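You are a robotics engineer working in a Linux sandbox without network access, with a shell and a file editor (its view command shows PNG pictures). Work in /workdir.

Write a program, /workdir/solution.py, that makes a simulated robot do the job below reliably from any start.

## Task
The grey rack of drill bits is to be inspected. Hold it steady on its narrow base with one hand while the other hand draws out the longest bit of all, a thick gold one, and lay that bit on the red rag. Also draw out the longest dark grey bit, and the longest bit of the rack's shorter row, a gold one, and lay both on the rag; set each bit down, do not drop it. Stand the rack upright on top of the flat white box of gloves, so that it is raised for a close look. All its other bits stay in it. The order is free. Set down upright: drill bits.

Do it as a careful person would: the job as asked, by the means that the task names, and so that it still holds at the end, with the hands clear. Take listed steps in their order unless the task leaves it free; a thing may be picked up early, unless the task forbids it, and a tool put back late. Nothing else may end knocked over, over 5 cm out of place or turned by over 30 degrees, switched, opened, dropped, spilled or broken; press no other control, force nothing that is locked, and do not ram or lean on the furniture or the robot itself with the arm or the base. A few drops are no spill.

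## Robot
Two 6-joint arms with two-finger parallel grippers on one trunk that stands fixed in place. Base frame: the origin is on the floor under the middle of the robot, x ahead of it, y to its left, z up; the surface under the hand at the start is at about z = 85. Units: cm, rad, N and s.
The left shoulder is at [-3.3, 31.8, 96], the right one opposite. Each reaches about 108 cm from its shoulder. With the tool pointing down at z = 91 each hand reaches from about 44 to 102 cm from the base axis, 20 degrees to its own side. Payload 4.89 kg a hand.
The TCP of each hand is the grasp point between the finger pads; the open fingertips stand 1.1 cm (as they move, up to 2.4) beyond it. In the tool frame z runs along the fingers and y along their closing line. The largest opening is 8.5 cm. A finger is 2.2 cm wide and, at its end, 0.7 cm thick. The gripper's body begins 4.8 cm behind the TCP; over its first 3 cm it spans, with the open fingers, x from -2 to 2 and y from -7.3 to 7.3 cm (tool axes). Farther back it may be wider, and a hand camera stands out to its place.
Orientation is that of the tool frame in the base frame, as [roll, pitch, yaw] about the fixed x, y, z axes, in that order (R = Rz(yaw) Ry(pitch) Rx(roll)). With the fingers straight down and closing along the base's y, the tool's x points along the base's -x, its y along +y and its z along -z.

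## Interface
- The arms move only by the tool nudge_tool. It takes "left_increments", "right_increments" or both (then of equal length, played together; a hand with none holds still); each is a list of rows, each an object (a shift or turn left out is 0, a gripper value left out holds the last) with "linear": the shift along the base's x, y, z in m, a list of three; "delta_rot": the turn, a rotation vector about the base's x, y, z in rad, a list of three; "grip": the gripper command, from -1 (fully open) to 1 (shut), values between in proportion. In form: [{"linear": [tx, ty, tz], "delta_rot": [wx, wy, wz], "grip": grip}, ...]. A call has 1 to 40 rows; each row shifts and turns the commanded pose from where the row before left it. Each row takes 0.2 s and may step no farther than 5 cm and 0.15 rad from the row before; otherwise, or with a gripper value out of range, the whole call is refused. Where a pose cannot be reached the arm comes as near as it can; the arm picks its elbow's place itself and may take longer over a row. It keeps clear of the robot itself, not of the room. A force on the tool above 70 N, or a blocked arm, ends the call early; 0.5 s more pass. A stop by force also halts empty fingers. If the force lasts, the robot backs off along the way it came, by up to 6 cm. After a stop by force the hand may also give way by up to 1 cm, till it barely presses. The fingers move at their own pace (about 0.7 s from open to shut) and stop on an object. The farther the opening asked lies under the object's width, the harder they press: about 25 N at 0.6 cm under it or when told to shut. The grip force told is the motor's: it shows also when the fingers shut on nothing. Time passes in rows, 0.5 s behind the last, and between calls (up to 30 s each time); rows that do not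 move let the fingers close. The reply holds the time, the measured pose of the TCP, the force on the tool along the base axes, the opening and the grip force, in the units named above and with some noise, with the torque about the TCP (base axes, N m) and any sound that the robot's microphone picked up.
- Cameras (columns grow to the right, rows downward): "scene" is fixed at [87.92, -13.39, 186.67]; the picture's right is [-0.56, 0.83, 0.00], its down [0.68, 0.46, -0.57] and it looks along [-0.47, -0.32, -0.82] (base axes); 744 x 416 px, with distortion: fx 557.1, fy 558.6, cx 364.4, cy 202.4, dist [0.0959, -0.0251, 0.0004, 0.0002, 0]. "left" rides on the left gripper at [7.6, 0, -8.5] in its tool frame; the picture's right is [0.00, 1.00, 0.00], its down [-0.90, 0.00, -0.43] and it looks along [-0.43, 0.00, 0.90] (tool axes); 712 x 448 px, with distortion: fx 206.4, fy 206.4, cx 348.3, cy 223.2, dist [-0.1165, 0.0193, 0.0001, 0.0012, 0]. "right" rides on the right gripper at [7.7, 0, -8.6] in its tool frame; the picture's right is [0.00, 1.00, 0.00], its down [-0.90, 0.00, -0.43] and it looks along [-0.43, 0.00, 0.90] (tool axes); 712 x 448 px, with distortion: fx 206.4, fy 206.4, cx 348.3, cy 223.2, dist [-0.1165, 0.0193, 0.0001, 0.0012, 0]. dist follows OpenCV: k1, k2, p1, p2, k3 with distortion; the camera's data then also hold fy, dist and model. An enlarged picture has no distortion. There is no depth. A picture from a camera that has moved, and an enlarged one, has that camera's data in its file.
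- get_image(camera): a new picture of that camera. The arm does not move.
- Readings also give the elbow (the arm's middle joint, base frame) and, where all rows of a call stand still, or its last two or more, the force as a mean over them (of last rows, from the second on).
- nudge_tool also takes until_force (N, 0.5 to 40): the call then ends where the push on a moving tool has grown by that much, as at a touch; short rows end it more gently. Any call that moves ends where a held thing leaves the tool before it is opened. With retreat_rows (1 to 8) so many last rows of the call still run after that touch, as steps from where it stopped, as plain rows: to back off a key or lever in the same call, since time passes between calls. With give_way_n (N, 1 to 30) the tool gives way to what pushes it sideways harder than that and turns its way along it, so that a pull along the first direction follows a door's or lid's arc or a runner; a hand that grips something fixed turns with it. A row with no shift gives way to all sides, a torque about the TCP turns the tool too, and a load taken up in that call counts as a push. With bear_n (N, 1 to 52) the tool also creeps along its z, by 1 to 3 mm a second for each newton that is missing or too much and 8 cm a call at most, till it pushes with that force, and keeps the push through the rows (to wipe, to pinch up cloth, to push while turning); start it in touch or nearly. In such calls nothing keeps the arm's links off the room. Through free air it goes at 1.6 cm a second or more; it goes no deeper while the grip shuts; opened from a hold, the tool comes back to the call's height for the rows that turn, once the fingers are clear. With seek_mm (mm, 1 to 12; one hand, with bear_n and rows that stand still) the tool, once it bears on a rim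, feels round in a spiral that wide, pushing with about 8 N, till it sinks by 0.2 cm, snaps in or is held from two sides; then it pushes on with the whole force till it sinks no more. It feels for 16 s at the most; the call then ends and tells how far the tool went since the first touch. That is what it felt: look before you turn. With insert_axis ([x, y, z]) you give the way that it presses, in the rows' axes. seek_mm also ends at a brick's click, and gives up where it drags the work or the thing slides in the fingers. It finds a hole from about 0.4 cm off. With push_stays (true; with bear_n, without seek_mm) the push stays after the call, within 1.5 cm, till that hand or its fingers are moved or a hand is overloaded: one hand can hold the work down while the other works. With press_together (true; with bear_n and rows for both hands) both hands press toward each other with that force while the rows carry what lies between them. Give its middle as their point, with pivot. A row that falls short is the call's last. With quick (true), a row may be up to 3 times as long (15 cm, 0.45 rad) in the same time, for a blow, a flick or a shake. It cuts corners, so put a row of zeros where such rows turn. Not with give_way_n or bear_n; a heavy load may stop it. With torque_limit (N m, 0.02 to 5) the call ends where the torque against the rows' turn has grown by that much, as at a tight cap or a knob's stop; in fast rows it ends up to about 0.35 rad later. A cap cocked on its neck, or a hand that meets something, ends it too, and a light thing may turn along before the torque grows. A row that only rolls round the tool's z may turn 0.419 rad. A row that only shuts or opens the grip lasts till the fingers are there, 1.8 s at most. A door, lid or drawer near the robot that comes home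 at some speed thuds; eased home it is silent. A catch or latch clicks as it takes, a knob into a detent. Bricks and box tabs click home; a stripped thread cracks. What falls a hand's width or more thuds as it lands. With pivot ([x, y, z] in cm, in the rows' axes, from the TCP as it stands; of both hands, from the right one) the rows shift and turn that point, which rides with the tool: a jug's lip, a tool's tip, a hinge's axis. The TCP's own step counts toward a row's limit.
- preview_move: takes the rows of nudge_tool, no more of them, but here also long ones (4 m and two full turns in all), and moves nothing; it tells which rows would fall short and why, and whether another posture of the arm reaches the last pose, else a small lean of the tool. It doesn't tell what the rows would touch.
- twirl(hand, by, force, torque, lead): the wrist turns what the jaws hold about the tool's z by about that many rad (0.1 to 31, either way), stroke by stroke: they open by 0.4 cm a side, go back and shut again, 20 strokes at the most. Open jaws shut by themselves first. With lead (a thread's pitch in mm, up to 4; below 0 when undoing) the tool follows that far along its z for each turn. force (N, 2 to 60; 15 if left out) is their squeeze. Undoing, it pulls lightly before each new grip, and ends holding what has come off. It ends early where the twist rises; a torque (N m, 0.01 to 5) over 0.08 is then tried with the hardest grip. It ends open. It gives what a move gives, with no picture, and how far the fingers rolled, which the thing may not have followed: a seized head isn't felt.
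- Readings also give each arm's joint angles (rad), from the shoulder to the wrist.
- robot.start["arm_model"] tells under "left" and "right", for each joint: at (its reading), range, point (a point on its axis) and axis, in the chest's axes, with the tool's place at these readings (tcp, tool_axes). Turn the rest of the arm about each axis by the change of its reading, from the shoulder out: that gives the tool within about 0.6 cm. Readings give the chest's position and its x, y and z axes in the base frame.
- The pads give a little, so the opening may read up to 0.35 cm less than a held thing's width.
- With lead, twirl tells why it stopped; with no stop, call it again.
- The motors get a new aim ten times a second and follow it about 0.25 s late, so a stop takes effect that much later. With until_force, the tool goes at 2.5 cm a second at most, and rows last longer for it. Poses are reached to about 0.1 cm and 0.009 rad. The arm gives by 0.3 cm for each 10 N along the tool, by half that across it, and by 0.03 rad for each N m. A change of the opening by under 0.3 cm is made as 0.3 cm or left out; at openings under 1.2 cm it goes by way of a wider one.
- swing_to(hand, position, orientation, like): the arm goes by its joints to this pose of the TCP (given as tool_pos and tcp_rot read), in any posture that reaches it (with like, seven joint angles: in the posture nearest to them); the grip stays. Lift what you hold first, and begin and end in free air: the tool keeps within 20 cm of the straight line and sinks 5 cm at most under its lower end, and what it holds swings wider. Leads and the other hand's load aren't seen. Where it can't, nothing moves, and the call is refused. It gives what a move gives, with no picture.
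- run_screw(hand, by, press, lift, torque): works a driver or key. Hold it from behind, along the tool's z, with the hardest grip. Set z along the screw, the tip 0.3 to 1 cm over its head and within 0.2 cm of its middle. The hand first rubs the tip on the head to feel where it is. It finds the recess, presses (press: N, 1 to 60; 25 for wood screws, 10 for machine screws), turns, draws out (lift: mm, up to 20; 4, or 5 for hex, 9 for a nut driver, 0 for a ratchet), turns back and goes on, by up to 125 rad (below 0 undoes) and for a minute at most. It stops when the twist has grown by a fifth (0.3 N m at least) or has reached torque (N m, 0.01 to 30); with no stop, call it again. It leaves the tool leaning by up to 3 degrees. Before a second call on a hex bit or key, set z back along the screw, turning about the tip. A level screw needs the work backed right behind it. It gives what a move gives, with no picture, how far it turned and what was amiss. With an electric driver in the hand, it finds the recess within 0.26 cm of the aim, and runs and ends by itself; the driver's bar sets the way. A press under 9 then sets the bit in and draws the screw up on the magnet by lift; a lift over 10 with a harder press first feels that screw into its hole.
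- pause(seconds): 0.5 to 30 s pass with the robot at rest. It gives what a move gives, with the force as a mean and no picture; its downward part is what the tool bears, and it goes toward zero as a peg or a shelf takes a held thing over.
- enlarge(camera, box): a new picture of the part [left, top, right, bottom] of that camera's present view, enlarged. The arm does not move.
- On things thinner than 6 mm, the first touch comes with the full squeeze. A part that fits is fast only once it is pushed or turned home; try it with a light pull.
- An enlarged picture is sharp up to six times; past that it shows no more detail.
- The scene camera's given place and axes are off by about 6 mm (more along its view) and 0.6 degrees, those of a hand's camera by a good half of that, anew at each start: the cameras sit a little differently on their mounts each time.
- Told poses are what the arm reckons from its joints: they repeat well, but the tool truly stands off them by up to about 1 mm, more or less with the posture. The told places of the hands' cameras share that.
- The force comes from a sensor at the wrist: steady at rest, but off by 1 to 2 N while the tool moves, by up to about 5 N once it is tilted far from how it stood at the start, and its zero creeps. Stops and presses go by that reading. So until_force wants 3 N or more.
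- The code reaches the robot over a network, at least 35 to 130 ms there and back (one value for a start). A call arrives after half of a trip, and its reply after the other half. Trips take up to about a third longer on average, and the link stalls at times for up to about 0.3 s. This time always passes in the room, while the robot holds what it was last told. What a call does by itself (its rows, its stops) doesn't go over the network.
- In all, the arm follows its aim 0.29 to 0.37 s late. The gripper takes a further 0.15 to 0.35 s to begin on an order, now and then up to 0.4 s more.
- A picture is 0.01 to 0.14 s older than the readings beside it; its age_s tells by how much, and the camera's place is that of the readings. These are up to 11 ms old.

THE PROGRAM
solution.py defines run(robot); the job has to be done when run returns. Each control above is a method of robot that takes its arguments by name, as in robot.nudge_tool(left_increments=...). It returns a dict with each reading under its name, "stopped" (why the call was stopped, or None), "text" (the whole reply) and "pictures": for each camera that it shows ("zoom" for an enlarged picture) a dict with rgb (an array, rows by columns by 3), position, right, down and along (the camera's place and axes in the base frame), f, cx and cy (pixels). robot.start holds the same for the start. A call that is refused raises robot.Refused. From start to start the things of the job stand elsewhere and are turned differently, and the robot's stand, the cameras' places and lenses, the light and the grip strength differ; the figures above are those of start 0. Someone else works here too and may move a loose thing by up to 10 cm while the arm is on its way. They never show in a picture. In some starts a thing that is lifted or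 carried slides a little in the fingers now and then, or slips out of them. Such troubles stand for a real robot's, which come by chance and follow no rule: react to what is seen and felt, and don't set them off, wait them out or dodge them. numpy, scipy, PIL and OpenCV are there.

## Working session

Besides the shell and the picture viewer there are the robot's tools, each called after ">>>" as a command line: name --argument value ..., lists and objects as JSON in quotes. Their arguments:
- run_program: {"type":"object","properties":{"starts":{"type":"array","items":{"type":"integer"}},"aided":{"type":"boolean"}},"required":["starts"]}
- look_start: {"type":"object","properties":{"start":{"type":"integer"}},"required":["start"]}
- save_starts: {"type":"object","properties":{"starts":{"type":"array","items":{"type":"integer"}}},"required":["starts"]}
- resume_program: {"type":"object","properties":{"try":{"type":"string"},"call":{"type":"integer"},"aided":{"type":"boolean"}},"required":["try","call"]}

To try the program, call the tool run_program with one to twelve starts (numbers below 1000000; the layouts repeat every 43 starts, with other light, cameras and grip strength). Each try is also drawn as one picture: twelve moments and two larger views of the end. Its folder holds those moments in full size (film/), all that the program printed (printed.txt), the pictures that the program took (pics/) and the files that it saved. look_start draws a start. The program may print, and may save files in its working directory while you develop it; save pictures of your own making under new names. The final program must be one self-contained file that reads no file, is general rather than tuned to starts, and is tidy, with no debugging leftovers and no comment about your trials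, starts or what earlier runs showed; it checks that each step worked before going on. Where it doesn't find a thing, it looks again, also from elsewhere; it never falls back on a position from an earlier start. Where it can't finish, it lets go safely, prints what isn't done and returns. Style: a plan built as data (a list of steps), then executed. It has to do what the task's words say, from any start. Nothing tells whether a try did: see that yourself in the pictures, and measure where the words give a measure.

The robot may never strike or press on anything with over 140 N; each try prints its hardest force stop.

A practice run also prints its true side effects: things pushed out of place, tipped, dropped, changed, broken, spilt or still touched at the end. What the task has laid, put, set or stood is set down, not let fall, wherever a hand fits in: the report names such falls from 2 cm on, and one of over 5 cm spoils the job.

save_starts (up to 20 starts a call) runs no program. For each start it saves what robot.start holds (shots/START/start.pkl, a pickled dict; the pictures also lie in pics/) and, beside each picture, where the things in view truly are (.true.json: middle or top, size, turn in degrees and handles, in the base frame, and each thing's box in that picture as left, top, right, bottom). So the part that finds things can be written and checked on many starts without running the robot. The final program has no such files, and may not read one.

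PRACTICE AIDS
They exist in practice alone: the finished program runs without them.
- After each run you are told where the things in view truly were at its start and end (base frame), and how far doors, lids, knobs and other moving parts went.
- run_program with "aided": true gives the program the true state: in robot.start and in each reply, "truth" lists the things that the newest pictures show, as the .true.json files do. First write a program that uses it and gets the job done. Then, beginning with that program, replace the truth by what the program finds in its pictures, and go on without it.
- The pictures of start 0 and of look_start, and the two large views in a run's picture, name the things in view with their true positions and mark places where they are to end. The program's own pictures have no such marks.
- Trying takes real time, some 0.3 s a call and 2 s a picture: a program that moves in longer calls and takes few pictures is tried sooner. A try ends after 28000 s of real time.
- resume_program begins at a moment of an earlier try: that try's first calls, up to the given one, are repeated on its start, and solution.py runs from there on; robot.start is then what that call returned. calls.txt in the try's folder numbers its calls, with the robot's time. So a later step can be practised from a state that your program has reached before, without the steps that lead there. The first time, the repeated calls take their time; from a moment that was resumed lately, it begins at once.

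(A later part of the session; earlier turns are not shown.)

```bash
cd /workdir && sed -n 330,760p solution.py
```

```text
        return np.stack([self.picture["cx"] + f * u, self.picture["cy"] + self.picture.get("fy", f) * v], -1)

    def directions(self, points, tangents):
        """The points' pixels, and the way that each tangent runs in the picture."""
        pixels = self.pixels(points)
        along = self.pixels(points + 0.05 * tangents) - pixels
        return pixels, along / (np.linalg.norm(along, axis=-1, keepdims=True) + 1e-9)

    def beside_fingers(self):
        """The part of the picture that the hand's own fingers leave free."""
        mask = np.ones(self.rgb.shape[:2], np.uint8)
        angles = np.linspace(0, 2 * np.pi, 12, endpoint=False)
        for *centre, radius in hand_spheres(self.opening):
            if centre[2] > -8.5:
                ray = centre - CAMERA_PLACE
                u = np.cross(ray, [0, 1, 0])
                v = np.cross(ray, u)
                ring = np.outer(np.cos(angles), u / np.linalg.norm(u)) + np.outer(np.sin(angles), v / np.linalg.norm(v))
                outline = self.pixels(self.position + (centre + (radius + 0.35) * ring) @ self.axes.T)
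                cv2.fillConvexPoly(mask, cv2.convexHull(np.clip(outline, -5000, 5000).astype(np.int32)), 0)
        return cv2.erode(mask, np.ones((7, 7)), borderValue=0).astype(np.float32)

    def sees(self, points):
        return lookup(self.free, self.pixels(points)) > 0.9

    def hide(self, points):
        """Leaves out the part of the picture that a thing with these corners covers."""
        outline = np.clip(self.pixels(points), -5000, 5000).astype(np.int32)
        cv2.fillConvexPoly(self.free, cv2.convexHull(outline), 0)

    def colours(self):
        """How much each pixel looks like each material, judged against the bench's wood."""
        ground = grid(WORK_AREA, 1.0, BENCH).reshape(-1, 3)
        tones = lookup(self.tone, self.pixels(ground[self.sees(ground)]))
        brown = tones[(tones[:, 0] - tones[:, 1] > 0.25) & (tones[:, 1] < -0.08) & (tones[:, 0] < 0.42)]
        wood = np.median(brown, 0) if len(brown) > 50 else WOOD_TONE
        red, blue, light = (self.tone - wood).transpose(2, 0, 1).astype(np.float32)
        plain = ramp(red, -0.08, -0.15) * ramp(red, -0.38, -0.3)
        return {"wood": ramp(np.hypot(red, blue), 0.2, 0.12) * ramp(light, 0.9, 0.7),
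                "grey": plain * ramp(light, 1.5, 1.25),
                "white": plain * ramp(light, 1.1, 1.4),
                "red": ramp(red, 0.18, 0.28) * ramp(light, 0.0, 0.25)}

    def edge_field(self, blur):
        """The edges' directions as doubled angles, strong edges counting alike."""
        image = self.rgb / (self.rgb.mean(-1, keepdims=True) + 25)
        image = np.dstack([2 * (image - image.mean(-1, keepdims=True)), np.log(self.rgb.mean(-1) + 25)])
        dy, dx = np.gradient(image, axis=(0, 1))
        xx, yy, xy = (dx * dx).sum(-1), (dy * dy).sum(-1), (dx * dy).sum(-1)
        field = np.dstack([yy - xx, -2 * xy]) / (xx + yy + 0.05 ** 2)[..., None]
        return cv2.GaussianBlur(field * self.free[..., None], (0, 0), blur)


def ramp(values, zero, one):
    return np.clip((values - zero) / (one - zero), 0, 1)


def grid(area, step, z):
    """Level points over the area (least x, greatest x, least y, greatest y); rows run along y."""
    x, y = np.meshgrid(np.arange(area[0], area[1] + step / 2, step), np.arange(area[2], area[3] + step / 2, step), indexing="ij")
    return np.dstack([x, y, np.full(x.shape, z)])


def lookup(image, pixels):
    """The image's values at the pixels; zero outside it."""
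    flat = pixels.reshape(-1, 2).astype(np.float32)
    padded = np.resize(flat, (len(flat) // 1024 + 1, 1024, 2))
    values = cv2.remap(image, padded, None, cv2.INTER_LINEAR)
    return values.reshape((-1,) + image.shape[2:])[:len(flat)].reshape(pixels.shape[:-1] + image.shape[2:])


class Shape:
    """Points along the edges of a few boxes, each given as (low corner, high corner); screens only hide them."""

    def __init__(self, boxes, screens=(), spacing=0.7):
        self.solids = np.array(list(boxes) + list(screens), float)
        points, tangents, normals, owners = [], [], [], []
        for index, (low, high) in enumerate(self.solids[:len(boxes)]):
            for axis, sa, sb in product(range(3), (-1, 1), (-1, 1)):
                along, a, b = np.roll(np.eye(3), -axis, 0)
                length = high[axis] - low[axis]
                count = max(int(length / spacing), 1)
                middle = (low + high) / 2 + (sa * a + sb * b) * (high - low) / 2
                for share in (np.arange(count) + 0.5) / count - 0.5:
                    points.append(middle + share * 0.9 * length * along)
                    tangents.append(along)
                    normals.append([sa * a, sb * b])
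                    owners.append(index)
        self.points, self.tangents = np.array(points), np.array(tangents)
        self.normals, self.owners = np.array(normals), np.array(owners)

    def visible(self, eye):
        """Which edge points an eye, given in the shape's frame, can see."""
        rays = eye - self.points
        facing = np.einsum("nij,nj->ni", self.normals, rays).max(1) > 0
        bounds = (self.solids[:, :, None] - self.points) / np.where(np.abs(rays) < 1e-6, 1e-6, rays)
        enter, leave = bounds.min(1).max(-1), bounds.max(1).min(-1)
        hidden = (leave > np.maximum(enter, 0.003)) & (np.arange(len(self.solids))[:, None] != self.owners)
        return facing & ~hidden.any(0)


# The skin is points that show the colour; the waver is how far the true edges may stray from the shape's.
Model = namedtuple("Model", "name size period colour waver skin shape")
RACK = Model("rack", RACK_SIZE, 360, "grey", 0.06,
             [(x, y, z) for x in (-5.8, -2, 2, 5.8) for y, z in ((3.35, 16.5), (3.6, 11), (3.6, 5.5), (3.3, 1), (-2.7, 1), (-2.7, 6))],
             Shape([((-6.72, 2.52, 0.0), (6.72, 4.07, 16.4)), ((-6.6, -3.95, 0.0), (6.6, 3.8, 4.55)),
                    ((-6.28, -3.66, 3.0), (6.28, -1.55, 7.6)), ((-6.28, -1.44, 3.0), (6.28, 0.5, 8.4))],
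                   [((-5.6, -1.0, 8.5), (0.9, 0.0, 16.9)), ((0.9, -0.9, 8.5), (5.7, -0.1, 15.5)),
                    ((-5.6, -3.05, 8.0), (0.4, -2.35, 13.6)), ((0.4, -2.95, 8.0), (5.9, -2.45, 12.3))]))
BOX = Model("glove box", BOX_SIZE, 180, "white", 0.06,
            [(x, y, 6.6) for x in (-9.5, -6, -2, 2, 6, 9.5) for y in (-5, -2.5, 2.5, 5)],
            Shape([((-10.7, -6.05, 0.0), (10.7, 6.05, 6.6))], spacing=1.0))
RAG = Model("rag", RAG_SIZE, 90, "red", 0.25,
            [(x, y, 0.2) for x in (-7, -3.5, 0, 3.5, 7) for y in (-7, -3.5, 0, 3.5, 7)],
            Shape([((-8.35, -8.35, 0.15), (8.35, 8.35, 0.2))], spacing=1.0))


def find_edges(shot, points, tangents, reach, mounts):
    """The picture's edge nearest to each model point, within reach cm: its pixel, its normal and its strength."""
    pixels, along = shot.pixels(points, mounts), shot.directions(points, tangents)[1]
    normals = along[:, ::-1] * [1, -1]
    radius = np.maximum(reach * shot.picture["f"] / np.linalg.norm(points - shot.origin, axis=1), 2.0)
    offsets = np.arange(-np.ceil(radius.max(initial=2)) - 2, np.ceil(radius.max(initial=2)) + 3)
    band = (pixels[:, None, None] + offsets[:, None, None] * normals[:, None, None]
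            + np.arange(-3, 4, 1.5)[:, None] * along[:, None, None])
    profile = lookup(shot.rgb, band).mean(2)
    change = profile[:, 2:] - profile[:, :-2]
    tint = change - change.mean(-1, keepdims=True)
    slope = np.sqrt(change.mean(-1) ** 2 + 4 * (tint ** 2).sum(-1))
    inner, places = slope[:, 1:-1], offsets[2:-2]
    peaks = (inner >= slope[:, :-2]) & (inner > slope[:, 2:]) & (np.abs(places) <= radius[:, None] + 0.5)
    best = np.argmax(peaks * np.sqrt(inner) * np.exp(-0.5 * (places / radius[:, None]) ** 2), 1)
    rows = np.arange(len(points))
    before, peak, after = slope[rows, best], slope[rows, best + 1], slope[rows, best + 2]
    place = places[best] + 0.5 * (before - after) / np.minimum(before - 2 * peak + after, -1e-6)
    contrast = peaks[rows, best] * peak / (profile[rows, best + 2].mean(-1) + 25)
    return pixels + np.clip(place, -99, 99)[:, None] * normals, normals, ramp(contrast, 0.04, 0.14)


def soften(miss):
    """A residual that stops growing for stray edges."""
    return np.sign(miss) * np.sqrt(2 * np.log1p(miss ** 2 / 2))


Fit = namedtuple("Fit", "thing support mounts doubt")
LOOSE, SET_DOWN, CLAMPED = (9.0, 9.0, 90.0), (1.0, 0.2, 1.0), (1.0, 0.08, 0.4)


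def adjust(shots, model, thing, spread=LOOSE, begin=(0.0, 0.0)):
    """Fits the thing to the pictures' edges; spread is how far it may be off along its x and y and in its turn."""
    mounts, shape = shots[0].mounts, model.shape
    values = np.r_[begin, 0.0, mounts.values]
    sureness = np.linalg.inv(np.linalg.cholesky(mounts.doubt))

    def placed(v):
        return Thing(*thing.world([v[0], v[1], 0.0]), thing.yaw + v[2], thing.size)

    def misses(v, match):
        shot, points, found, normals, _ = match
        offsets = shot.pixels(placed(v).world(points), v[3:]) - found
        scale = shot.picture["f"] / np.linalg.norm(thing.foot - shot.origin)
        return (offsets * normals).sum(1) / max(scale * model.waver, 0.8)

    def residuals(v):
        edges = [soften(misses(v, match)) * match[-1] * 0.3 for match in matches]
        return np.concatenate(edges + [v[:3] / spread, sureness @ (v[3:] - mounts.values)])

    for reach in np.maximum((0.9, 0.6, 0.35, 0.2), 2.5 * model.waver):
        now, matches = placed(values), []
        for shot in shots:
            keep = shape.visible(now.local(shot.origin)) & shot.sees(now.world(shape.points))
            points, tangents = shape.points[keep], shape.tangents[keep] @ turn_z(now.yaw).T
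            matches.append((shot, points, *find_edges(shot, now.world(points), tangents, reach, values[3:])))
        fit = least_squares(residuals, values, x_scale=[1, 1, 5] + 2 * [1, 1, 1, 0.03, 0.03, 0.03], max_nfev=8)
        values = fit.x
    support = [((np.abs(misses(values, match)) < 1.5) * match[-1]).sum() / max(len(match[1]), 25) for match in matches]
    return Fit(placed(values), np.array(support), values[3:], np.linalg.inv(fit.jac.T @ fit.jac)[3:, 3:])


def settle(shots, model, thing, spread=LOOSE):
    """The best of several fits that begin a little apart, since a thing's edges run side by side."""
    begins = np.array([(0, 0), (0, -1), (0, 1), (-1, 0), (1, 0)]) * np.minimum(spread[:2], 0.9)
    return max((adjust(shots, model, thing, spread, begin) for begin in begins), key=lambda fit: fit.support.sum())


def colour_share(shots, images, points):
    """The mean of the images over the last axis of points, as far as the pictures show them."""
    total = seen = 0.0
    for shot, image in zip(shots, images):
        values = lookup(np.dstack([image * shot.free, shot.free]), shot.pixels(points)).mean(-2)
        total, seen = total + values[..., 0], seen + values[..., 1]
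    return total / np.maximum(seen, 0.7)


def find_strip(shots):
    """The bare wooden part of the bench, as an area; None if the pictures don't show it."""
    ground = grid(SEARCH_AREA, 0.5, BENCH)
    wood = np.max([lookup(shot.colours()["wood"] * shot.free, shot.pixels(ground)) for shot in shots], 0) > 0.5
    rows = np.flatnonzero(wood.mean(1) > 0.5 * wood.mean(1).max())
    if len(rows) < 30:
        return None
    columns = np.flatnonzero(wood[rows].mean(0) > 0.4)
    return ground[rows[0], 0, 0], ground[rows[-1], 0, 0], ground[0, columns[0], 1], ground[0, columns[-1], 1]


def search(shots, model, area, z=BENCH):
    """Finds a thing anywhere in the area: roughly by colour, then by its edges. Returns it and its best picture's score."""
    own = [shot.colours()[model.colour] for shot in shots]
    feet = grid(area, 1.5, z).reshape(-1, 1, 3)
    rough = np.max([colour_share(shots, own, feet + model.skin @ turn_z(yaw).T) for yaw in range(0, model.period, 15)], 0)
    best, scores = None, np.zeros(1)
    for _ in range(3):
        if rough.max() < max(0.35, scores.mean()):
            break
        centre = feet[np.argmax(rough), 0]
        rough = rough * (np.abs(feet[:, 0] - centre).max(1) > 4.6)
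        near = centre + grid((-3.5, 3.5, -3.5, 3.5), 0.7, 0).reshape(-1, 1, 3)
        fields = [shot.edge_field(0.38 * shot.picture["f"] / np.linalg.norm(centre - shot.origin)) for shot in shots]
        guesses = []
        for yaw in range(0, model.period, 5):
            guess, turn, edges = Thing(*centre, yaw, model.size), turn_z(yaw).T, 0.0
            for shot, field in zip(shots, fields):
                keep = np.flatnonzero(model.shape.visible(guess.local(shot.origin)))[::2]
                pixels, along = shot.directions(near + model.shape.points[keep] @ turn, model.shape.tangents[keep] @ turn)
                doubled = np.stack([along[..., 0] ** 2 - along[..., 1] ** 2, 2 * along[..., 0] * along[..., 1]], -1)
                edges = edges + (lookup(field, pixels) * doubled).sum(-1).mean(-1)
            likeness = edges * colour_share(shots, own, near + model.skin @ turn)
            guesses.append((likeness.max(), Thing(*near[np.argmax(likeness), 0], yaw, model.size)))
        for _, guess in sorted(guesses, key=lambda pair: -pair[0])[:4]:
            fit = adjust(shots, model, guess)
            shares = [colour_share([shot], [image], fit.thing.world(model.skin)) for shot, image in zip(shots, own)]
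            if (fit.support * shares).sum() > scores.sum():
                best, scores = fit.thing, fit.support * shares
    return best, scores.max()


def find_lying(shot, bit, area, others):
    """Finds a lying bit, apart from the others, as a bar less red or less blue than its ground. Returns it and a score."""
    ground = grid(area, 0.2, BENCH + 0.5)
    tone, seen = lookup(shot.tone, shot.pixels(ground)), shot.sees(ground)
    tone[..., 1] = np.minimum(tone[..., 1], np.median(tone[seen, 1]) if seen.any() else 0.0)
    tone = np.clip(128 + 150 * tone, 0, 255).astype(np.uint8)
    valley = (cv2.medianBlur(tone, 17).astype(np.float32) - tone)[..., :2].max(-1) / 150
    marks = ramp(valley, 0.02, 0.1) * seen
    for other in others:
        marks *= other.distance(ground) > 0.8
    size, offsets = (bit.top - bit.foot, bit.thick, bit.thick), grid((-8, 8, -8, 8), 0.2, 0.0)
    best = None, 0.0
    for yaw in range(0, 180, 2):
        along, across, _ = np.abs(offsets @ turn_z(yaw)).transpose(2, 0, 1)
        outside = np.maximum(along - size[0] / 2, across - size[1] / 2)
        bar, ring = ramp(outside, 0.2, -0.1), ramp(np.abs(outside - 0.8), 0.5, 0.2)
        scores = cv2.filter2D(marks, -1, bar / bar.sum() - ring / ring.sum(), borderType=cv2.BORDER_CONSTANT)
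        if scores.max() > best[1]:
            best = Thing(*ground.reshape(-1, 3)[np.argmax(scores), :2], BENCH, yaw, size), scores.max()
    return best


# ---------------------------------------------------------------- moving

class Rig:
    """The two arms: their latest readings, straight moves, and moves round obstacles."""

    def __init__(self, robot):
        self.robot = robot
        self.reading = robot.start
        self.arms = {hand: Arm(robot.start, hand) for hand in (HOLDER, DRAWER)}
        self.load = {HOLDER: None, DRAWER: None}

    def position(self, hand):
        return np.array(self.reading[hand + "_tool_pos"])

    def axes(self, hand):
        return Rotation.from_euler("xyz", self.reading[hand + "_tcp_rot"]).as_matrix()

    def opening(self, hand):
        return self.reading[hand + "_grip_width"]

    def pose(self, hand):
        axes, angles = self.axes(hand), self.reading[hand + "_joint angles"]
        rough = 180 + np.degrees(angles[0] - angles[6]) * self.arms[hand].mirror[1]
        azimuth = rough + wrap(np.degrees(np.arctan2(axes[0, 1], -axes[1, 1])) - rough)
        return np.r_[self.position(hand), azimuth, 90 + np.degrees(np.arctan2(-axes[2, 0], -axes[2, 2]))]

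    def force(self, hand):
        self.reading = self.robot.pause(seconds=0.6)
        return np.array(self.reading[hand + "_force"])

    def send(self, hand, rows, **options):
        """Plays the rows; returns why they were cut short, if they were."""
        for first in range(0, len(rows), 40):
            self.reading = self.robot.nudge_tool(**{hand + "_increments": rows[first:first + 40]}, **options)
            if self.reading["stopped"]:
                return self.reading["stopped"]
        return None

    def rows_along(self, hand, waypoints, step, turn):
        """Rows along straight lines through the waypoints, each starting and ending gently."""
        poses = self.pose(hand)[None]
        for goal in waypoints:
            change = goal - poses[-1]
            span = max(np.linalg.norm(change[:3]) / step, np.linalg.norm(change[3:]) / turn)
            count = int(np.ceil(span)) + 2 if span > 1 else 1
            pace = np.minimum(np.minimum(np.arange(1, count + 1), np.arange(count, 0, -1)), 3.0)
            poses = np.vstack([poses, poses[-1] + np.outer(np.cumsum(pace) / pace.sum(), change)])
        axes = np.concatenate([[self.axes(hand)], tool_axes(poses[1:])])
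        turns = Rotation.from_matrix(axes[1:] @ axes[:-1].transpose(0, 2, 1)).as_rotvec()
        shifts = np.diff(poses[:, :3], axis=0) / 100
        return [{"linear": shift.tolist(), "delta_rot": twist.tolist()} for shift, twist in zip(shifts, turns)]

    def move(self, hand, goal, step=4.0, turn=7.0):
        stopped = self.send(hand, self.rows_along(hand, [goal], step, turn) + [{"linear": [0, 0, 0]}])
        if stopped:
            raise Trouble(f"the {hand} hand was stopped: {stopped}")
        miss = self.pose(hand) - goal
        if np.linalg.norm(miss[:3]) > 1.0 or np.abs(miss[3:]).max() > 4:
            raise Trouble(f"the {hand} hand fell short of its aim")

    def feel(self, hand, waypoints, force, step=0.4):
        """Goes through the waypoints till something pushes back; returns why it stopped, if it did."""
        return self.send(hand, self.rows_along(hand, waypoints, step, 7.0), until_force=force)

    def grip(self, hand, opening):
        self.send(hand, [{"grip": float(np.clip(1 - 2 * opening / FULL_OPENING, -1, 1))}])

    def spheres(self, hand, pose=None, opening=None):
        pose = self.pose(hand) if pose is None else pose
        return self.arms[hand].body(pose[None], self.opening(hand) if opening is None else opening)[1:]

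    def clearance(self, hand, poses, things):
        other = self.spheres(DRAWER if hand == HOLDER else HOLDER)
        return self.arms[hand].clearance(poses, self.opening(hand), things, other, self.load[hand])

    def route(self, hand, goal, things):
        """The simplest way to the goal that keeps clear of everything, or None."""
        start = self.pose(hand)
        if self.clearance(hand, goal[None], things).min() < 0.2:
            return None
        wanted = np.minimum(self.clearance(hand, np.array([start, goal]), things) - 0.3, 2.0)
        ways = [[start, goal]]
        for height in BENCH + np.array([0.0, 12.0, 20.0, 26.0, 32.0, 38.0]):
            a, b = raised(start, max(height - start[2], 0)), raised(goal, max(height - goal[2], 0))
            vias = ([], [np.r_[a[:3], b[3:]]], [np.r_[b[:3], a[3:]]], [np.r_[b[:3], (a[3:] + b[3:]) / 2]],
                    [np.r_[a[:4], 90.0], np.r_[b[:4], 90.0]])
            ways += [[start, a, *via, b, goal] for via in vias]
        spare = []
        for way in ways:
            gaps = self.clearance(hand, sample(way), things)
            if (gaps >= wanted).all():
                return way
            spare.append(gaps[gaps < wanted].min())
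        return ways[int(np.argmax(spare))] if max(spare) > 0.5 else None

    def travel(self, hand, goal, things, step=4.0, turn=7.0):
        way = self.route(hand, goal, things)
        if way is None:
            raise Trouble(f"no clear way for the {hand} hand")
        for previous, waypoint in zip(way, way[1:]):
            if np.abs(waypoint - previous).max() > 0.02:
                self.move(hand, waypoint, step, turn)


# ---------------------------------------------------------------- the job

SURVEY_SPOTS = ({DRAWER: (46, -5), HOLDER: (46, -55)}, {HOLDER: (46, -72), DRAWER: (42, -12)},
                {DRAWER: (50, 10), HOLDER: (44, -40)})
REST = {DRAWER: np.array([42.0, 35.0, 122.0, 180.0, 90.0]), HOLDER: np.array([45.0, -55.0, 124.0, 180.0, 90.0])}
BOX_TOP = BENCH + BOX_SIZE[2]
THING_FOUND, BIT_FOUND = 0.42, 0.55


class Job:
    """What is known of the scene, and the steps that change it."""

    def __init__(self, robot):
        self.robot, self.rig, self.mounts = robot, Rig(robot), Mounts()
        self.strip = self.rack = self.box = self.rag = None
        self.views, self.fit, self.expected = [], None, None
        self.held, self.way_out = {HOLDER: None, DRAWER: None}, {}
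        self.grip_turn = self.empty_load = self.lane_turn = None
        self.drawn, self.lying, self.lanes_used = set(), {}, []

    # -------- looking

    def shoot(self, hand):
        picture = self.robot.get_image(camera=hand)["pictures"][hand]
        return Shot(picture, hand, self.rig.position(hand), self.rig.axes(hand), self.rig.opening(hand), self.mounts)

    def look(self, hand, poses):
        """Takes a picture from the first of these poses that the hand can get to."""
        self.go(hand, next((pose for pose in poses if self.rig.route(hand, pose, self.obstacles())), poses[0]))
        return self.shoot(hand)

    def area(self):
        return self.strip + np.array([2, -2, 2, -2])

    def find(self, model, shots):
        thing, score = search(shots, model, self.area())
        if score < THING_FOUND:
            raise Trouble(f"the {model.name} is not to be seen")
        return thing

    def find_rack_and_box(self, shots):
        rack, score = None, 0.0
        if self.rack and self.rack.z == BOX_TOP:
            rack, score = search(shots, RACK, np.repeat(self.box.foot[:2], 2) + [-11, 11, -11, 11], BOX_TOP)
        if score < THING_FOUND:
            self.box = self.find(BOX, shots)
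            rack = self.find(RACK, shots)
        self.fit = None
        self.note_rack(rack, LOOSE, shots)

    def survey(self):
        """Finds the things from above with the free hands, from other places if need be."""
        for spots in SURVEY_SPOTS:
            hands = [hand for hand in spots if hand == DRAWER or not self.held[hand]]
            try:
                for hand in hands:
                    self.go(hand, view_pose(np.r_[spots[hand], BENCH], 180, 90, 45))
                shots = [self.shoot(hand) for hand in hands]
                self.strip = self.strip or find_strip(shots)
                if not self.strip:
                    raise Trouble("the bench is not to be seen")
                self.note_rag(self.find(RAG, shots))
                if HOLDER in hands:
                    self.find_rack_and_box(shots)
                return
            except Trouble as trouble:
                last = trouble
        raise last
```

```bash
cd /workdir && sed -n 760,1202p solution.py
```

```text
    def note_rag(self, rag):
        """The rag is square: its turn is kept as near as can be to the one known."""
        known = self.rag.yaw if self.rag else 0.0
        self.rag = replace(rag, yaw=known + wrap(rag.yaw - known, 90))

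    def confirm_rag(self, shot):
        """Whether the rag is still where it was; if it is not, its new place is noted."""
        known = self.rag
        self.note_rag(self.find(RAG, [shot]))
        if np.abs(self.rag.outline() - known.outline()).max() < 1.5:
            self.rag = known
        return self.rag is known

    def note_rack(self, rack, spread, views=()):
        """The rack has a new place: earlier pictures of it now only tell how the cameras sit."""
        if self.fit:
            self.mounts.learn(self.fit)
        self.rack, self.expected, self.views, self.fit = rack, (rack, spread), list(views), None

    def confirm_rack(self, shot, needed=0.4):
        """Sharpens the rack's place with one more picture, in which that share of its edges has to show."""
        fit = settle(self.views + [shot], RACK, *self.expected)
        if fit.support[-1] < needed or np.linalg.norm(fit.thing.foot - self.rack.foot) > 1.8:
            raise Trouble("the rack is not seen where it was")
        self.rack, self.fit, self.views = fit.thing, fit, self.views[-3:] + [shot]

    def inspect_rack(self, hand, turns):
        """Adds a close, slanting view of the rack from the first of these sides that can be reached."""
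        for turn, slope in product(turns, (55, 70, 40)):
            pose = view_pose(self.rack.world([0, 0, 9]), (self.rack.yaw + turn) % 360, slope, 25)
            if self.rig.route(hand, pose, self.obstacles()):
                self.confirm_rack(self.look(hand, [pose]), 0.0)
                return

    def confirm_box(self):
        """Looks past the lifted rack at the end of the box, which has to be where it was."""
        shot = self.shoot(HOLDER)
        shot.hide(self.carried_rack().corners())
        fit = adjust([shot], BOX, self.box)
        if fit.support[0] < 0.45 or np.abs(fit.thing.outline() - self.box.outline()).max() > 1.5:
            raise Trouble("the glove box is not seen where it was")

    def find_bits(self, shot):
        """Notes where the drawn bits lie, as far as the picture shows them."""
        shot.hide(replace(self.rack, size=np.add(RACK_SIZE, [2, 3, 0])).corners())
        shot.hide(self.rig.spheres(HOLDER)[0][0, HAND])
        area, self.lying = (*self.area()[:2], self.rag.y - 30, self.rag.y + 30), {}
        for bit in BITS:
            if bit in self.drawn:
                place, score = find_lying(shot, bit, area, self.lying.values())
                if score > BIT_FOUND:
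                    self.lying[bit] = place

    # -------- room to work

    def clutter(self):
        """Everything that lies behind the bare strip of the bench."""
        return Thing(self.strip[1] + 30, 0, BENCH, 0, (60, 300, 6))

    def standing(self):
        things = [self.box, self.strip and self.clutter(), self.held[HOLDER] != "lid" and self.rack]
        return [thing for thing in things if thing]

    def obstacles(self):
        return self.standing() + list(self.lying.values())

    def go(self, hand, pose, **pace):
        """Travels to the pose; the drawing hand makes way for the other."""
        if hand == HOLDER and not self.rig.route(hand, pose, self.obstacles()):
            self.rig.travel(DRAWER, REST[DRAWER], self.obstacles())
        self.rig.travel(hand, pose, self.obstacles(), **pace)

    def on_strip(self, thing, margin):
        points = thing.outline(margin)[:, :2]
        return (points > self.strip[::2]).all() and (points < self.strip[1::2]).all()

    def best_lanes(self, spot):
        """The room for laying the bits while the rack is held on that spot, and the best turn of their lanes."""
        holder, options = self.rig.spheres(HOLDER, base_pose(spot), RACK_SIZE[1]), []
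        for turn in (225, 270, 240, 210, 180, 300, 135, 90):
            poses = np.array([raised(level_pose(lane(self.rag, bit, turn, aside), bit), by)
                              for bit, aside in zip(BITS, LANES) for by in (1, 5)])
            room = self.rig.arms[DRAWER].clearance(poses, 2.0, [spot, self.box, self.clutter()], holder).min()
            options.append((min(room, 3.0), turn))
            if room >= 3.0:
                break
        return max(options, key=lambda option: option[0])

    def room_at(self, spot):
        """The least clearance that the job has with the rack on that spot."""
        room = min(spot.gap(self.rag) + 1.5, spot.gap(self.box))
        if room < 2.1 or not self.on_strip(spot, 1.0):
            return -99.0
        things, arms = [self.box, self.clutter()], self.rig.arms
        holding = sample(base_way(spot) + [backed(base_pose(spot), STAND_OFF)])
        drawing = np.array([backed(raised(bit_pose(spot, bit), up), back)
                            for bit, up, back in product(BITS, (0, PULL), (0, STAND_OFF))])
        room = min(room, arms[HOLDER].clearance(holding, FULL_OPENING, things).min())
        if room > 0:
            holder = self.rig.spheres(HOLDER, base_pose(spot), RACK_SIZE[1])
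            room = min(room, arms[DRAWER].clearance(drawing, 2.0, things, holder).min(), self.best_lanes(spot)[0])
        return room

    def best_spot(self):
        """A place for the rack that both hands reach well, near the rag and not far from where it is."""
        middle = np.array([np.mean(self.strip[:2]), self.rag.y - 21, BENCH])
        spots = [Thing(*middle + [dx, dy, 0], yaw, RACK_SIZE)
                 for dx, dy, yaw in product(range(-8, 9, 2), range(-24, 50), range(-100, -20, 10))]
        costs = [0.05 * np.linalg.norm(spot.foot - middle) + 0.01 * abs(spot.yaw + 55)
                 + 0.01 * np.linalg.norm(spot.foot - self.rack.foot) for spot in spots]
        best, worth = None, -2.0
        for index in np.argsort(costs):
            if 3.0 - costs[index] <= worth:
                break
            room = self.room_at(spots[index])
            if room > 1.0 and room - costs[index] > worth:
                best, worth = spots[index], room - costs[index]
        if best is None:
            raise Trouble("there is no room to work on the rack")
        return best

    # -------- taking hold and letting go

    def reach(self, hand, waypoints, force=4.0):
        """Slides the open fingers in from their stand-off."""
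        self.way_out[hand] = self.rig.opening(hand)
        if self.rig.feel(hand, waypoints, force):
            raise Trouble(f"the {hand} hand met something on its way in")

    def pinch(self, hand, width, what):
        self.rig.grip(hand, 0.0)
        if not -0.35 < self.rig.opening(hand) - width < 0.2:
            raise Trouble(f"the {hand} hand did not get hold of the {what}")

    def leave(self, hand):
        """Opens the fingers and draws them straight back."""
        self.held[hand] = self.rig.load[hand] = None
        if hand in self.way_out:
            self.rig.grip(hand, self.way_out.pop(hand))
            self.rig.move(hand, backed(self.rig.pose(hand), STAND_OFF), step=1.5)

    def still_holds(self, hand):
        return self.held[hand] and self.rig.opening(hand) > 0.3

    # -------- the rack

    def carried_rack(self):
        pose = self.rig.pose(HOLDER)
        yaw = pose[3] + self.grip_turn
        return Thing(*pose[:3] - turn_z(yaw) @ LID_GRIP, yaw, RACK_SIZE)

    def weigh_rack(self):
        if self.empty_load - self.rig.force(HOLDER)[2] < 0.65 * RACK_WEIGHT:
            raise Trouble("the rack does not hang free in the hand")

    def lift_rack(self, place):
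        """Takes the rack by its lid, in a posture from which it can be turned as that place needs."""
        azimuth = lid_pose(self.rack, 145 - wrap(place.yaw - self.rack.yaw) / 2)[3]
        self.rig.grip(HOLDER, LID_THICK + 1.2)
        self.confirm_rack(self.look(HOLDER, [raised(lid_pose(self.rack, azimuth), STAND_OFF)]), 0.6)
        pose = lid_pose(self.rack, azimuth)
        self.rig.move(HOLDER, raised(pose, 4.8))
        self.reach(HOLDER, [pose])
        self.empty_load = self.rig.force(HOLDER)[2]
        self.pinch(HOLDER, LID_THICK, "lid")
        self.held[HOLDER], self.grip_turn = "lid", self.rack.yaw - pose[3]
        self.rig.load[HOLDER] = rack_spheres(self.rack, pose)
        self.rig.move(HOLDER, raised(pose, CARRY_HEIGHT), step=0.6)
        self.weigh_rack()

    def carry_rack(self, place, height=CARRY_HEIGHT):
        """Brings the lifted rack over that place, by the shorter turn."""
        azimuth = self.rig.pose(HOLDER)[3] + wrap(place.yaw - self.carried_rack().yaw)
        self.go(HOLDER, raised(lid_pose(place, azimuth), height), step=2.0, turn=5.0)

    def stand_rack(self, z):
        """Lowers the rack till what is under it, at height z, bears it; then lets go."""
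        pose = self.rig.pose(HOLDER)
        touched = self.rig.feel(HOLDER, [np.r_[pose[:2], z + LID_GRIP[2] - 0.8, pose[3:]]], 7.0, step=0.3)
        if not (touched and self.still_holds(HOLDER) and self.carried_rack().z < z + 3.0):
            raise Trouble("the rack did not come to stand")
        self.rig.move(HOLDER, raised(self.rig.pose(HOLDER), -0.15))
        self.note_rack(replace(self.carried_rack(), z=z), SET_DOWN)
        self.leave(HOLDER)
        self.confirm_rack(self.shoot(HOLDER))

    def bring_rack(self):
        if self.held[HOLDER] != "base" and self.room_at(self.rack) < 2.5:
            spot = self.best_spot()
            if self.room_at(self.rack) < self.room_at(spot) - 0.5:
                self.inspect_rack(HOLDER, (-60, -120, -30, -150, 90))
                self.lift_rack(spot)
                self.carry_rack(spot)
                self.stand_rack(BENCH)

    def hold_base(self):
        if self.held[HOLDER] == "base":
            return
        self.bring_rack()
        self.rig.grip(HOLDER, FULL_OPENING)
        self.confirm_rack(self.look(HOLDER, base_way(self.rack)[:1]), 0.6)
        way = base_way(self.rack)
        self.rig.move(HOLDER, backed(way[1], 5.0))
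        self.reach(HOLDER, way[1:2])
        self.reach(HOLDER, way[2:], force=8.0)
        self.pinch(HOLDER, RACK_SIZE[1], "base")
        self.held[HOLDER] = "base"
        aside = self.rack.local(self.rig.position(HOLDER))[1] - self.rack.local(way[-1][:3])[1]
        self.note_rack(Thing(*self.rack.world([0, aside, 0]), self.rack.yaw, RACK_SIZE), CLAMPED)

    def release_base(self):
        if self.held[HOLDER] == "base":
            self.go(DRAWER, REST[DRAWER])
            self.leave(HOLDER)
            self.note_rack(self.rack, SET_DOWN)

    def on_box(self):
        """The rack's place on the box: in its middle, lengthwise."""
        return Thing(self.box.x, self.box.y, BOX_TOP, self.rack.yaw + wrap(self.box.yaw - self.rack.yaw, 180), RACK_SIZE)

    def raise_rack(self):
        """Carries the rack low up to the box, and only there lifts it over the edge."""
        self.release_base()
        if self.rack.z == BENCH:
            view = self.look(HOLDER, [view_pose(self.on_box().foot, 180, slope, 34) for slope in (90, 75, 60)])
            self.box = self.find(BOX, [view])
        elif self.box.underlies(self.rack):
            return
        place = self.on_box()
        self.lift_rack(place)
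        if self.rack.z == BENCH:
            stops = [replace(place, x=x, y=y, z=BENCH) for x, y, _ in np.linspace(self.box.foot, self.rack.foot, 60)]
            beside = next((stop for stop in stops if stop.gap(self.box) > 5.0), None)
            if beside:
                self.carry_rack(beside)
                self.weigh_rack()
            self.rig.move(HOLDER, raised(self.rig.pose(HOLDER), BOX_SIZE[2] + 0.3), step=2.0)
        self.carry_rack(place, CARRY_HEIGHT + 0.3)
        self.confirm_box()
        self.stand_rack(BOX_TOP)
        if not self.box.underlies(self.rack):
            raise Trouble("the rack stands out over the glove box")

    # -------- the bits

    def draw(self, bit):
        """Pulls the bit straight up out of its hole and takes it off the end of its row."""
        self.hold_base()
        if not self.views:
            self.inspect_rack(DRAWER, (135, 150, 165, 195, 180))
        self.rig.grip(DRAWER, bit.thick + 1.0)
        self.confirm_rack(self.look(DRAWER, [backed(bit_pose(self.rack, bit), STAND_OFF)]))
        pose = bit_pose(self.rack, bit)
        self.rig.move(DRAWER, backed(pose, 3.5), step=1.5)
        self.reach(DRAWER, [pose])
        self.pinch(DRAWER, bit.thick, bit.name)
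        self.drawn.add(bit)
        try:
            self.rig.move(DRAWER, raised(pose, PULL), step=0.7)
        except Trouble:
            if self.rig.opening(DRAWER) > bit.thick / 2:
                self.rig.feel(DRAWER, [pose], 5.0)
            raise
        self.held[DRAWER], self.rig.load[DRAWER] = bit, bit_spheres(bit)
        self.rig.move(DRAWER, backed(raised(pose, PULL), STAND_OFF), step=2.0)
        lowered = raised(self.rig.pose(DRAWER), -PULL)
        if self.rig.clearance(DRAWER, lowered[None], self.obstacles()).min() > 1.0:
            self.rig.move(DRAWER, lowered, step=2.5)

    def hover(self):
        """Brings the held bit over the first lane of the rag that the lying bits leave free; returns that lane."""
        self.lane_turn = self.lane_turn or self.best_lanes(self.rack)[1]
        places = [lane(self.rag, self.held[DRAWER], self.lane_turn, aside) for aside in LANES]
        free = max(places, key=lambda place: min([1.2] + [place.gap(other) for other in self.lying.values()]))
        self.go(DRAWER, raised(level_pose(free, self.held[DRAWER]), HOVER), step=3.0, turn=6.0)
        return free

    def set_down(self, place):
        """Lowers the held bit till it lies; one that hangs askew touches early and is pressed level."""
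        pose = level_pose(place, self.held[DRAWER])
        for force in (3.0, 6.0):
            touched = self.rig.feel(DRAWER, [raised(pose, -1.0)], force, step=0.25)
            if self.rig.position(DRAWER)[2] < pose[2] + 0.5:
                break
        if not (touched and self.still_holds(DRAWER) and self.rig.position(DRAWER)[2] < pose[2] + 1.2):
            raise Trouble("the bit did not come to lie")
        self.rig.move(DRAWER, raised(self.rig.pose(DRAWER), 0.1))
        self.lanes_used.append(Thing(*self.rag.local(place.foot), self.lane_turn, place.size))
        self.leave(DRAWER)

    def lay(self):
        """Lays the held bit on a free lane, having seen from just above it that the rag is still there."""
        for _ in range(3):
            place = self.hover()
            if self.confirm_rag(self.shoot(DRAWER)):
                self.set_down(place)
                self.find_bits(self.shoot(DRAWER))
                return
        raise Trouble("the rag does not stay in one place")

    def lies_well(self, place):
        """Whether a lying bit is on the rag, along a lane on which one was set down."""
        points = self.rag.local(place.world([[-4, 0, 0], [4, 0, 0]]))
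        in_lane = any(np.abs(used.local(points)[:, 1]).max() < 1.5 for used in self.lanes_used)
        return in_lane and self.rag.underlies(place, 1.0)

    def strays(self):
        return [bit for bit, place in self.lying.items() if not self.lies_well(place)]

    def pick_up(self, bit):
        """Takes a lying bit from above: by its middle or, where there is no room for that, nearer to an end."""
        place = self.lying.pop(bit)
        self.rig.grip(DRAWER, bit.thick + 1.6)
        for (beyond, dip), turn in product(((0.0, 180.0), (4.0, 165.0), (-4.0, 195.0)), (0, 180)):
            hold = bit._replace(grip_z=(bit.foot + bit.top) / 2 + beyond, dip=dip)
            pose = level_pose(replace(place, yaw=(place.yaw + turn - 30) % 360 + 30), hold)
            if (self.rig.clearance(DRAWER, pose[None], self.standing()).min() > 0.2
                    and self.rig.route(DRAWER, raised(pose, HOVER), self.obstacles())):
                break
        else:
            raise Trouble(f"there is no room to pick up the {bit.name}")
        self.go(DRAWER, raised(pose, HOVER))
        self.way_out[DRAWER] = self.rig.opening(DRAWER)
        self.rig.feel(DRAWER, [raised(pose, -1.0)], 3.0, step=0.25)
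        self.rig.move(DRAWER, raised(self.rig.pose(DRAWER), 0.25))
        self.pinch(DRAWER, bit.thick, bit.name)
        self.held[DRAWER], self.rig.load[DRAWER] = hold, bit_spheres(hold)
        self.rig.move(DRAWER, raised(pose, HOVER), step=1.0)

    def take_stray(self):
        """Looks over the drawn bits, and picks up one that does not lie well."""
        for spot in (self.rag.foot, self.rag.foot - [0, 10, 0], self.rag.foot + [0, 12, 0]):
            shot = self.look(DRAWER, [view_pose(spot, azimuth, 90, distance)
                                      for distance, azimuth in product((28, 36), (225, 180, 270))])
            self.confirm_rag(shot)
            self.find_bits(shot)
            if len(self.lying) == len(self.drawn):
                break
        if self.strays():
            self.pick_up(self.strays()[0])

    def count_bits(self):
        if self.strays() or len(self.lying) < len(self.drawn):
            raise Trouble("not every drawn bit is seen to lie on the rag")

    def move_bit(self, bit):
        if bit in self.drawn and not self.held[DRAWER]:
            self.take_stray()
        if bit not in self.lying and not self.held[DRAWER]:
            self.draw(bit)
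        if self.held[DRAWER]:
            self.lay()
        self.count_bits()

    def check_rag(self):
        if not self.held[DRAWER]:
            self.take_stray()
        if self.held[DRAWER]:
            self.lay()
        self.count_bits()

    # -------- after trouble, and at the end

    def put_rack_down(self):
        """Stands the lifted rack where it is or, if the bench is not free there, where it stood."""
        here = self.carried_rack()
        if min(here.gap(self.box), here.gap(self.rag)) > 0.5:
            self.stand_rack(BENCH)
        else:
            self.carry_rack(self.rack, max(here.z - self.rack.z, 0.0) + 1.0)
            self.stand_rack(self.rack.z)

    def make_safe(self):
        """Frees the hands of all but the rack's base and a bit that is still held."""
        self.rig.force(HOLDER)
        if not self.still_holds(DRAWER):
            self.leave(DRAWER)
        if self.held[HOLDER] == "lid" and self.still_holds(HOLDER):
            self.put_rack_down()
        elif self.held[HOLDER] == "lid":
            here = self.carried_rack()
            self.rack = replace(here, z=BOX_TOP if self.box.underlies(here, 4.0) else BENCH)
        if self.held[HOLDER] != "base":
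            self.leave(HOLDER)

    def recover(self):
        self.make_safe()
        self.survey()

    def put_bit_down(self):
        if self.held[DRAWER]:
            self.set_down(self.hover())

    def clear_hands(self):
        self.release_base()
        for hand in (DRAWER, HOLDER):
            if not self.held[hand]:
                self.leave(hand)
                self.go(hand, REST[hand])


# ---------------------------------------------------------------- the plan

Step = namedtuple("Step", "words action arguments")
PLAN = [
    Step("find the rack, the glove box and the rag", Job.survey, ()),
    Step("bring the rack within reach of both hands", Job.bring_rack, ()),
    Step("hold the rack by its base", Job.hold_base, ()),
    *[Step(f"lay the {bit.name} on the rag", Job.move_bit, (bit,)) for bit in BITS],
    Step("stand the rack on the glove box", Job.raise_rack, ()),
    Step("see that the bits still lie on the rag", Job.check_rag, ()),
    Step("take the hands clear", Job.clear_hands, ()),
]
GIVING_UP = [
    Step("put the rack down", Job.make_safe, ()),
    Step("put the bit down", Job.put_bit_down, ()),
    Step("take the hands clear", Job.clear_hands, ()),
]


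def perform(job, step, attempts):
    """Tries the step, with a fresh look before each new attempt; tells whether it worked."""
    for attempt in range(attempts):
        try:
            if attempt:
                job.recover()
            step.action(job, *step.arguments)
            return True
        except (Trouble, job.robot.Refused) as trouble:
            print(f"Trouble with '{step.words}': {trouble}")
    return False


def run(robot):
    job = Job(robot)
    for index, step in enumerate(PLAN):
        if not perform(job, step, attempts=5):
            for last_step in GIVING_UP:
                perform(job, last_step, attempts=1)
            print("Not done:", "; ".join(later.words for later in PLAN[index:-1] or [step]))
            return
    print("Done.")
```

```bash
cd /workdir && python3 - <<'E'
import ast,re,collections
src=open('solution.py').read()
t=ast.parse(src)
defs=set()
for n in ast.walk(t):
    if isinstance(n,(ast.FunctionDef,ast.ClassDef)): defs.add(n.name)
    if isinstance(n,ast.Name) and isinstance(n.ctx,ast.Store): defs.add(n.id)
    if isinstance(n,ast.Attribute) and isinstance(n.ctx,ast.Store): defs.add(n.attr)
    if isinstance(n,ast.arg): defs.add(n.arg)
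    if isinstance(n,ast.alias): defs.add(n.asname or n.name)
loads=collections.Counter()
for n in ast.walk(t):
    if isinstance(n,ast.Name) and isinstance(n.ctx,ast.Load): loads[n.id]+=1
    if isinstance(n,ast.Attribute) and isinstance(n.ctx,ast.Load): loads[n.attr]+=1
print([d for d in defs if not loads[d]])
print(re.findall(r'open\(|truth|imwrite|save|pickle|start \d',src))
print(max(len(l) for l in src.splitlines()))
E
md5sum solution.py
```

```text
['run', '_', '__init__']
[]
135
182c5c9ec6675a061e994938fbb4f0f3  solution.py
```

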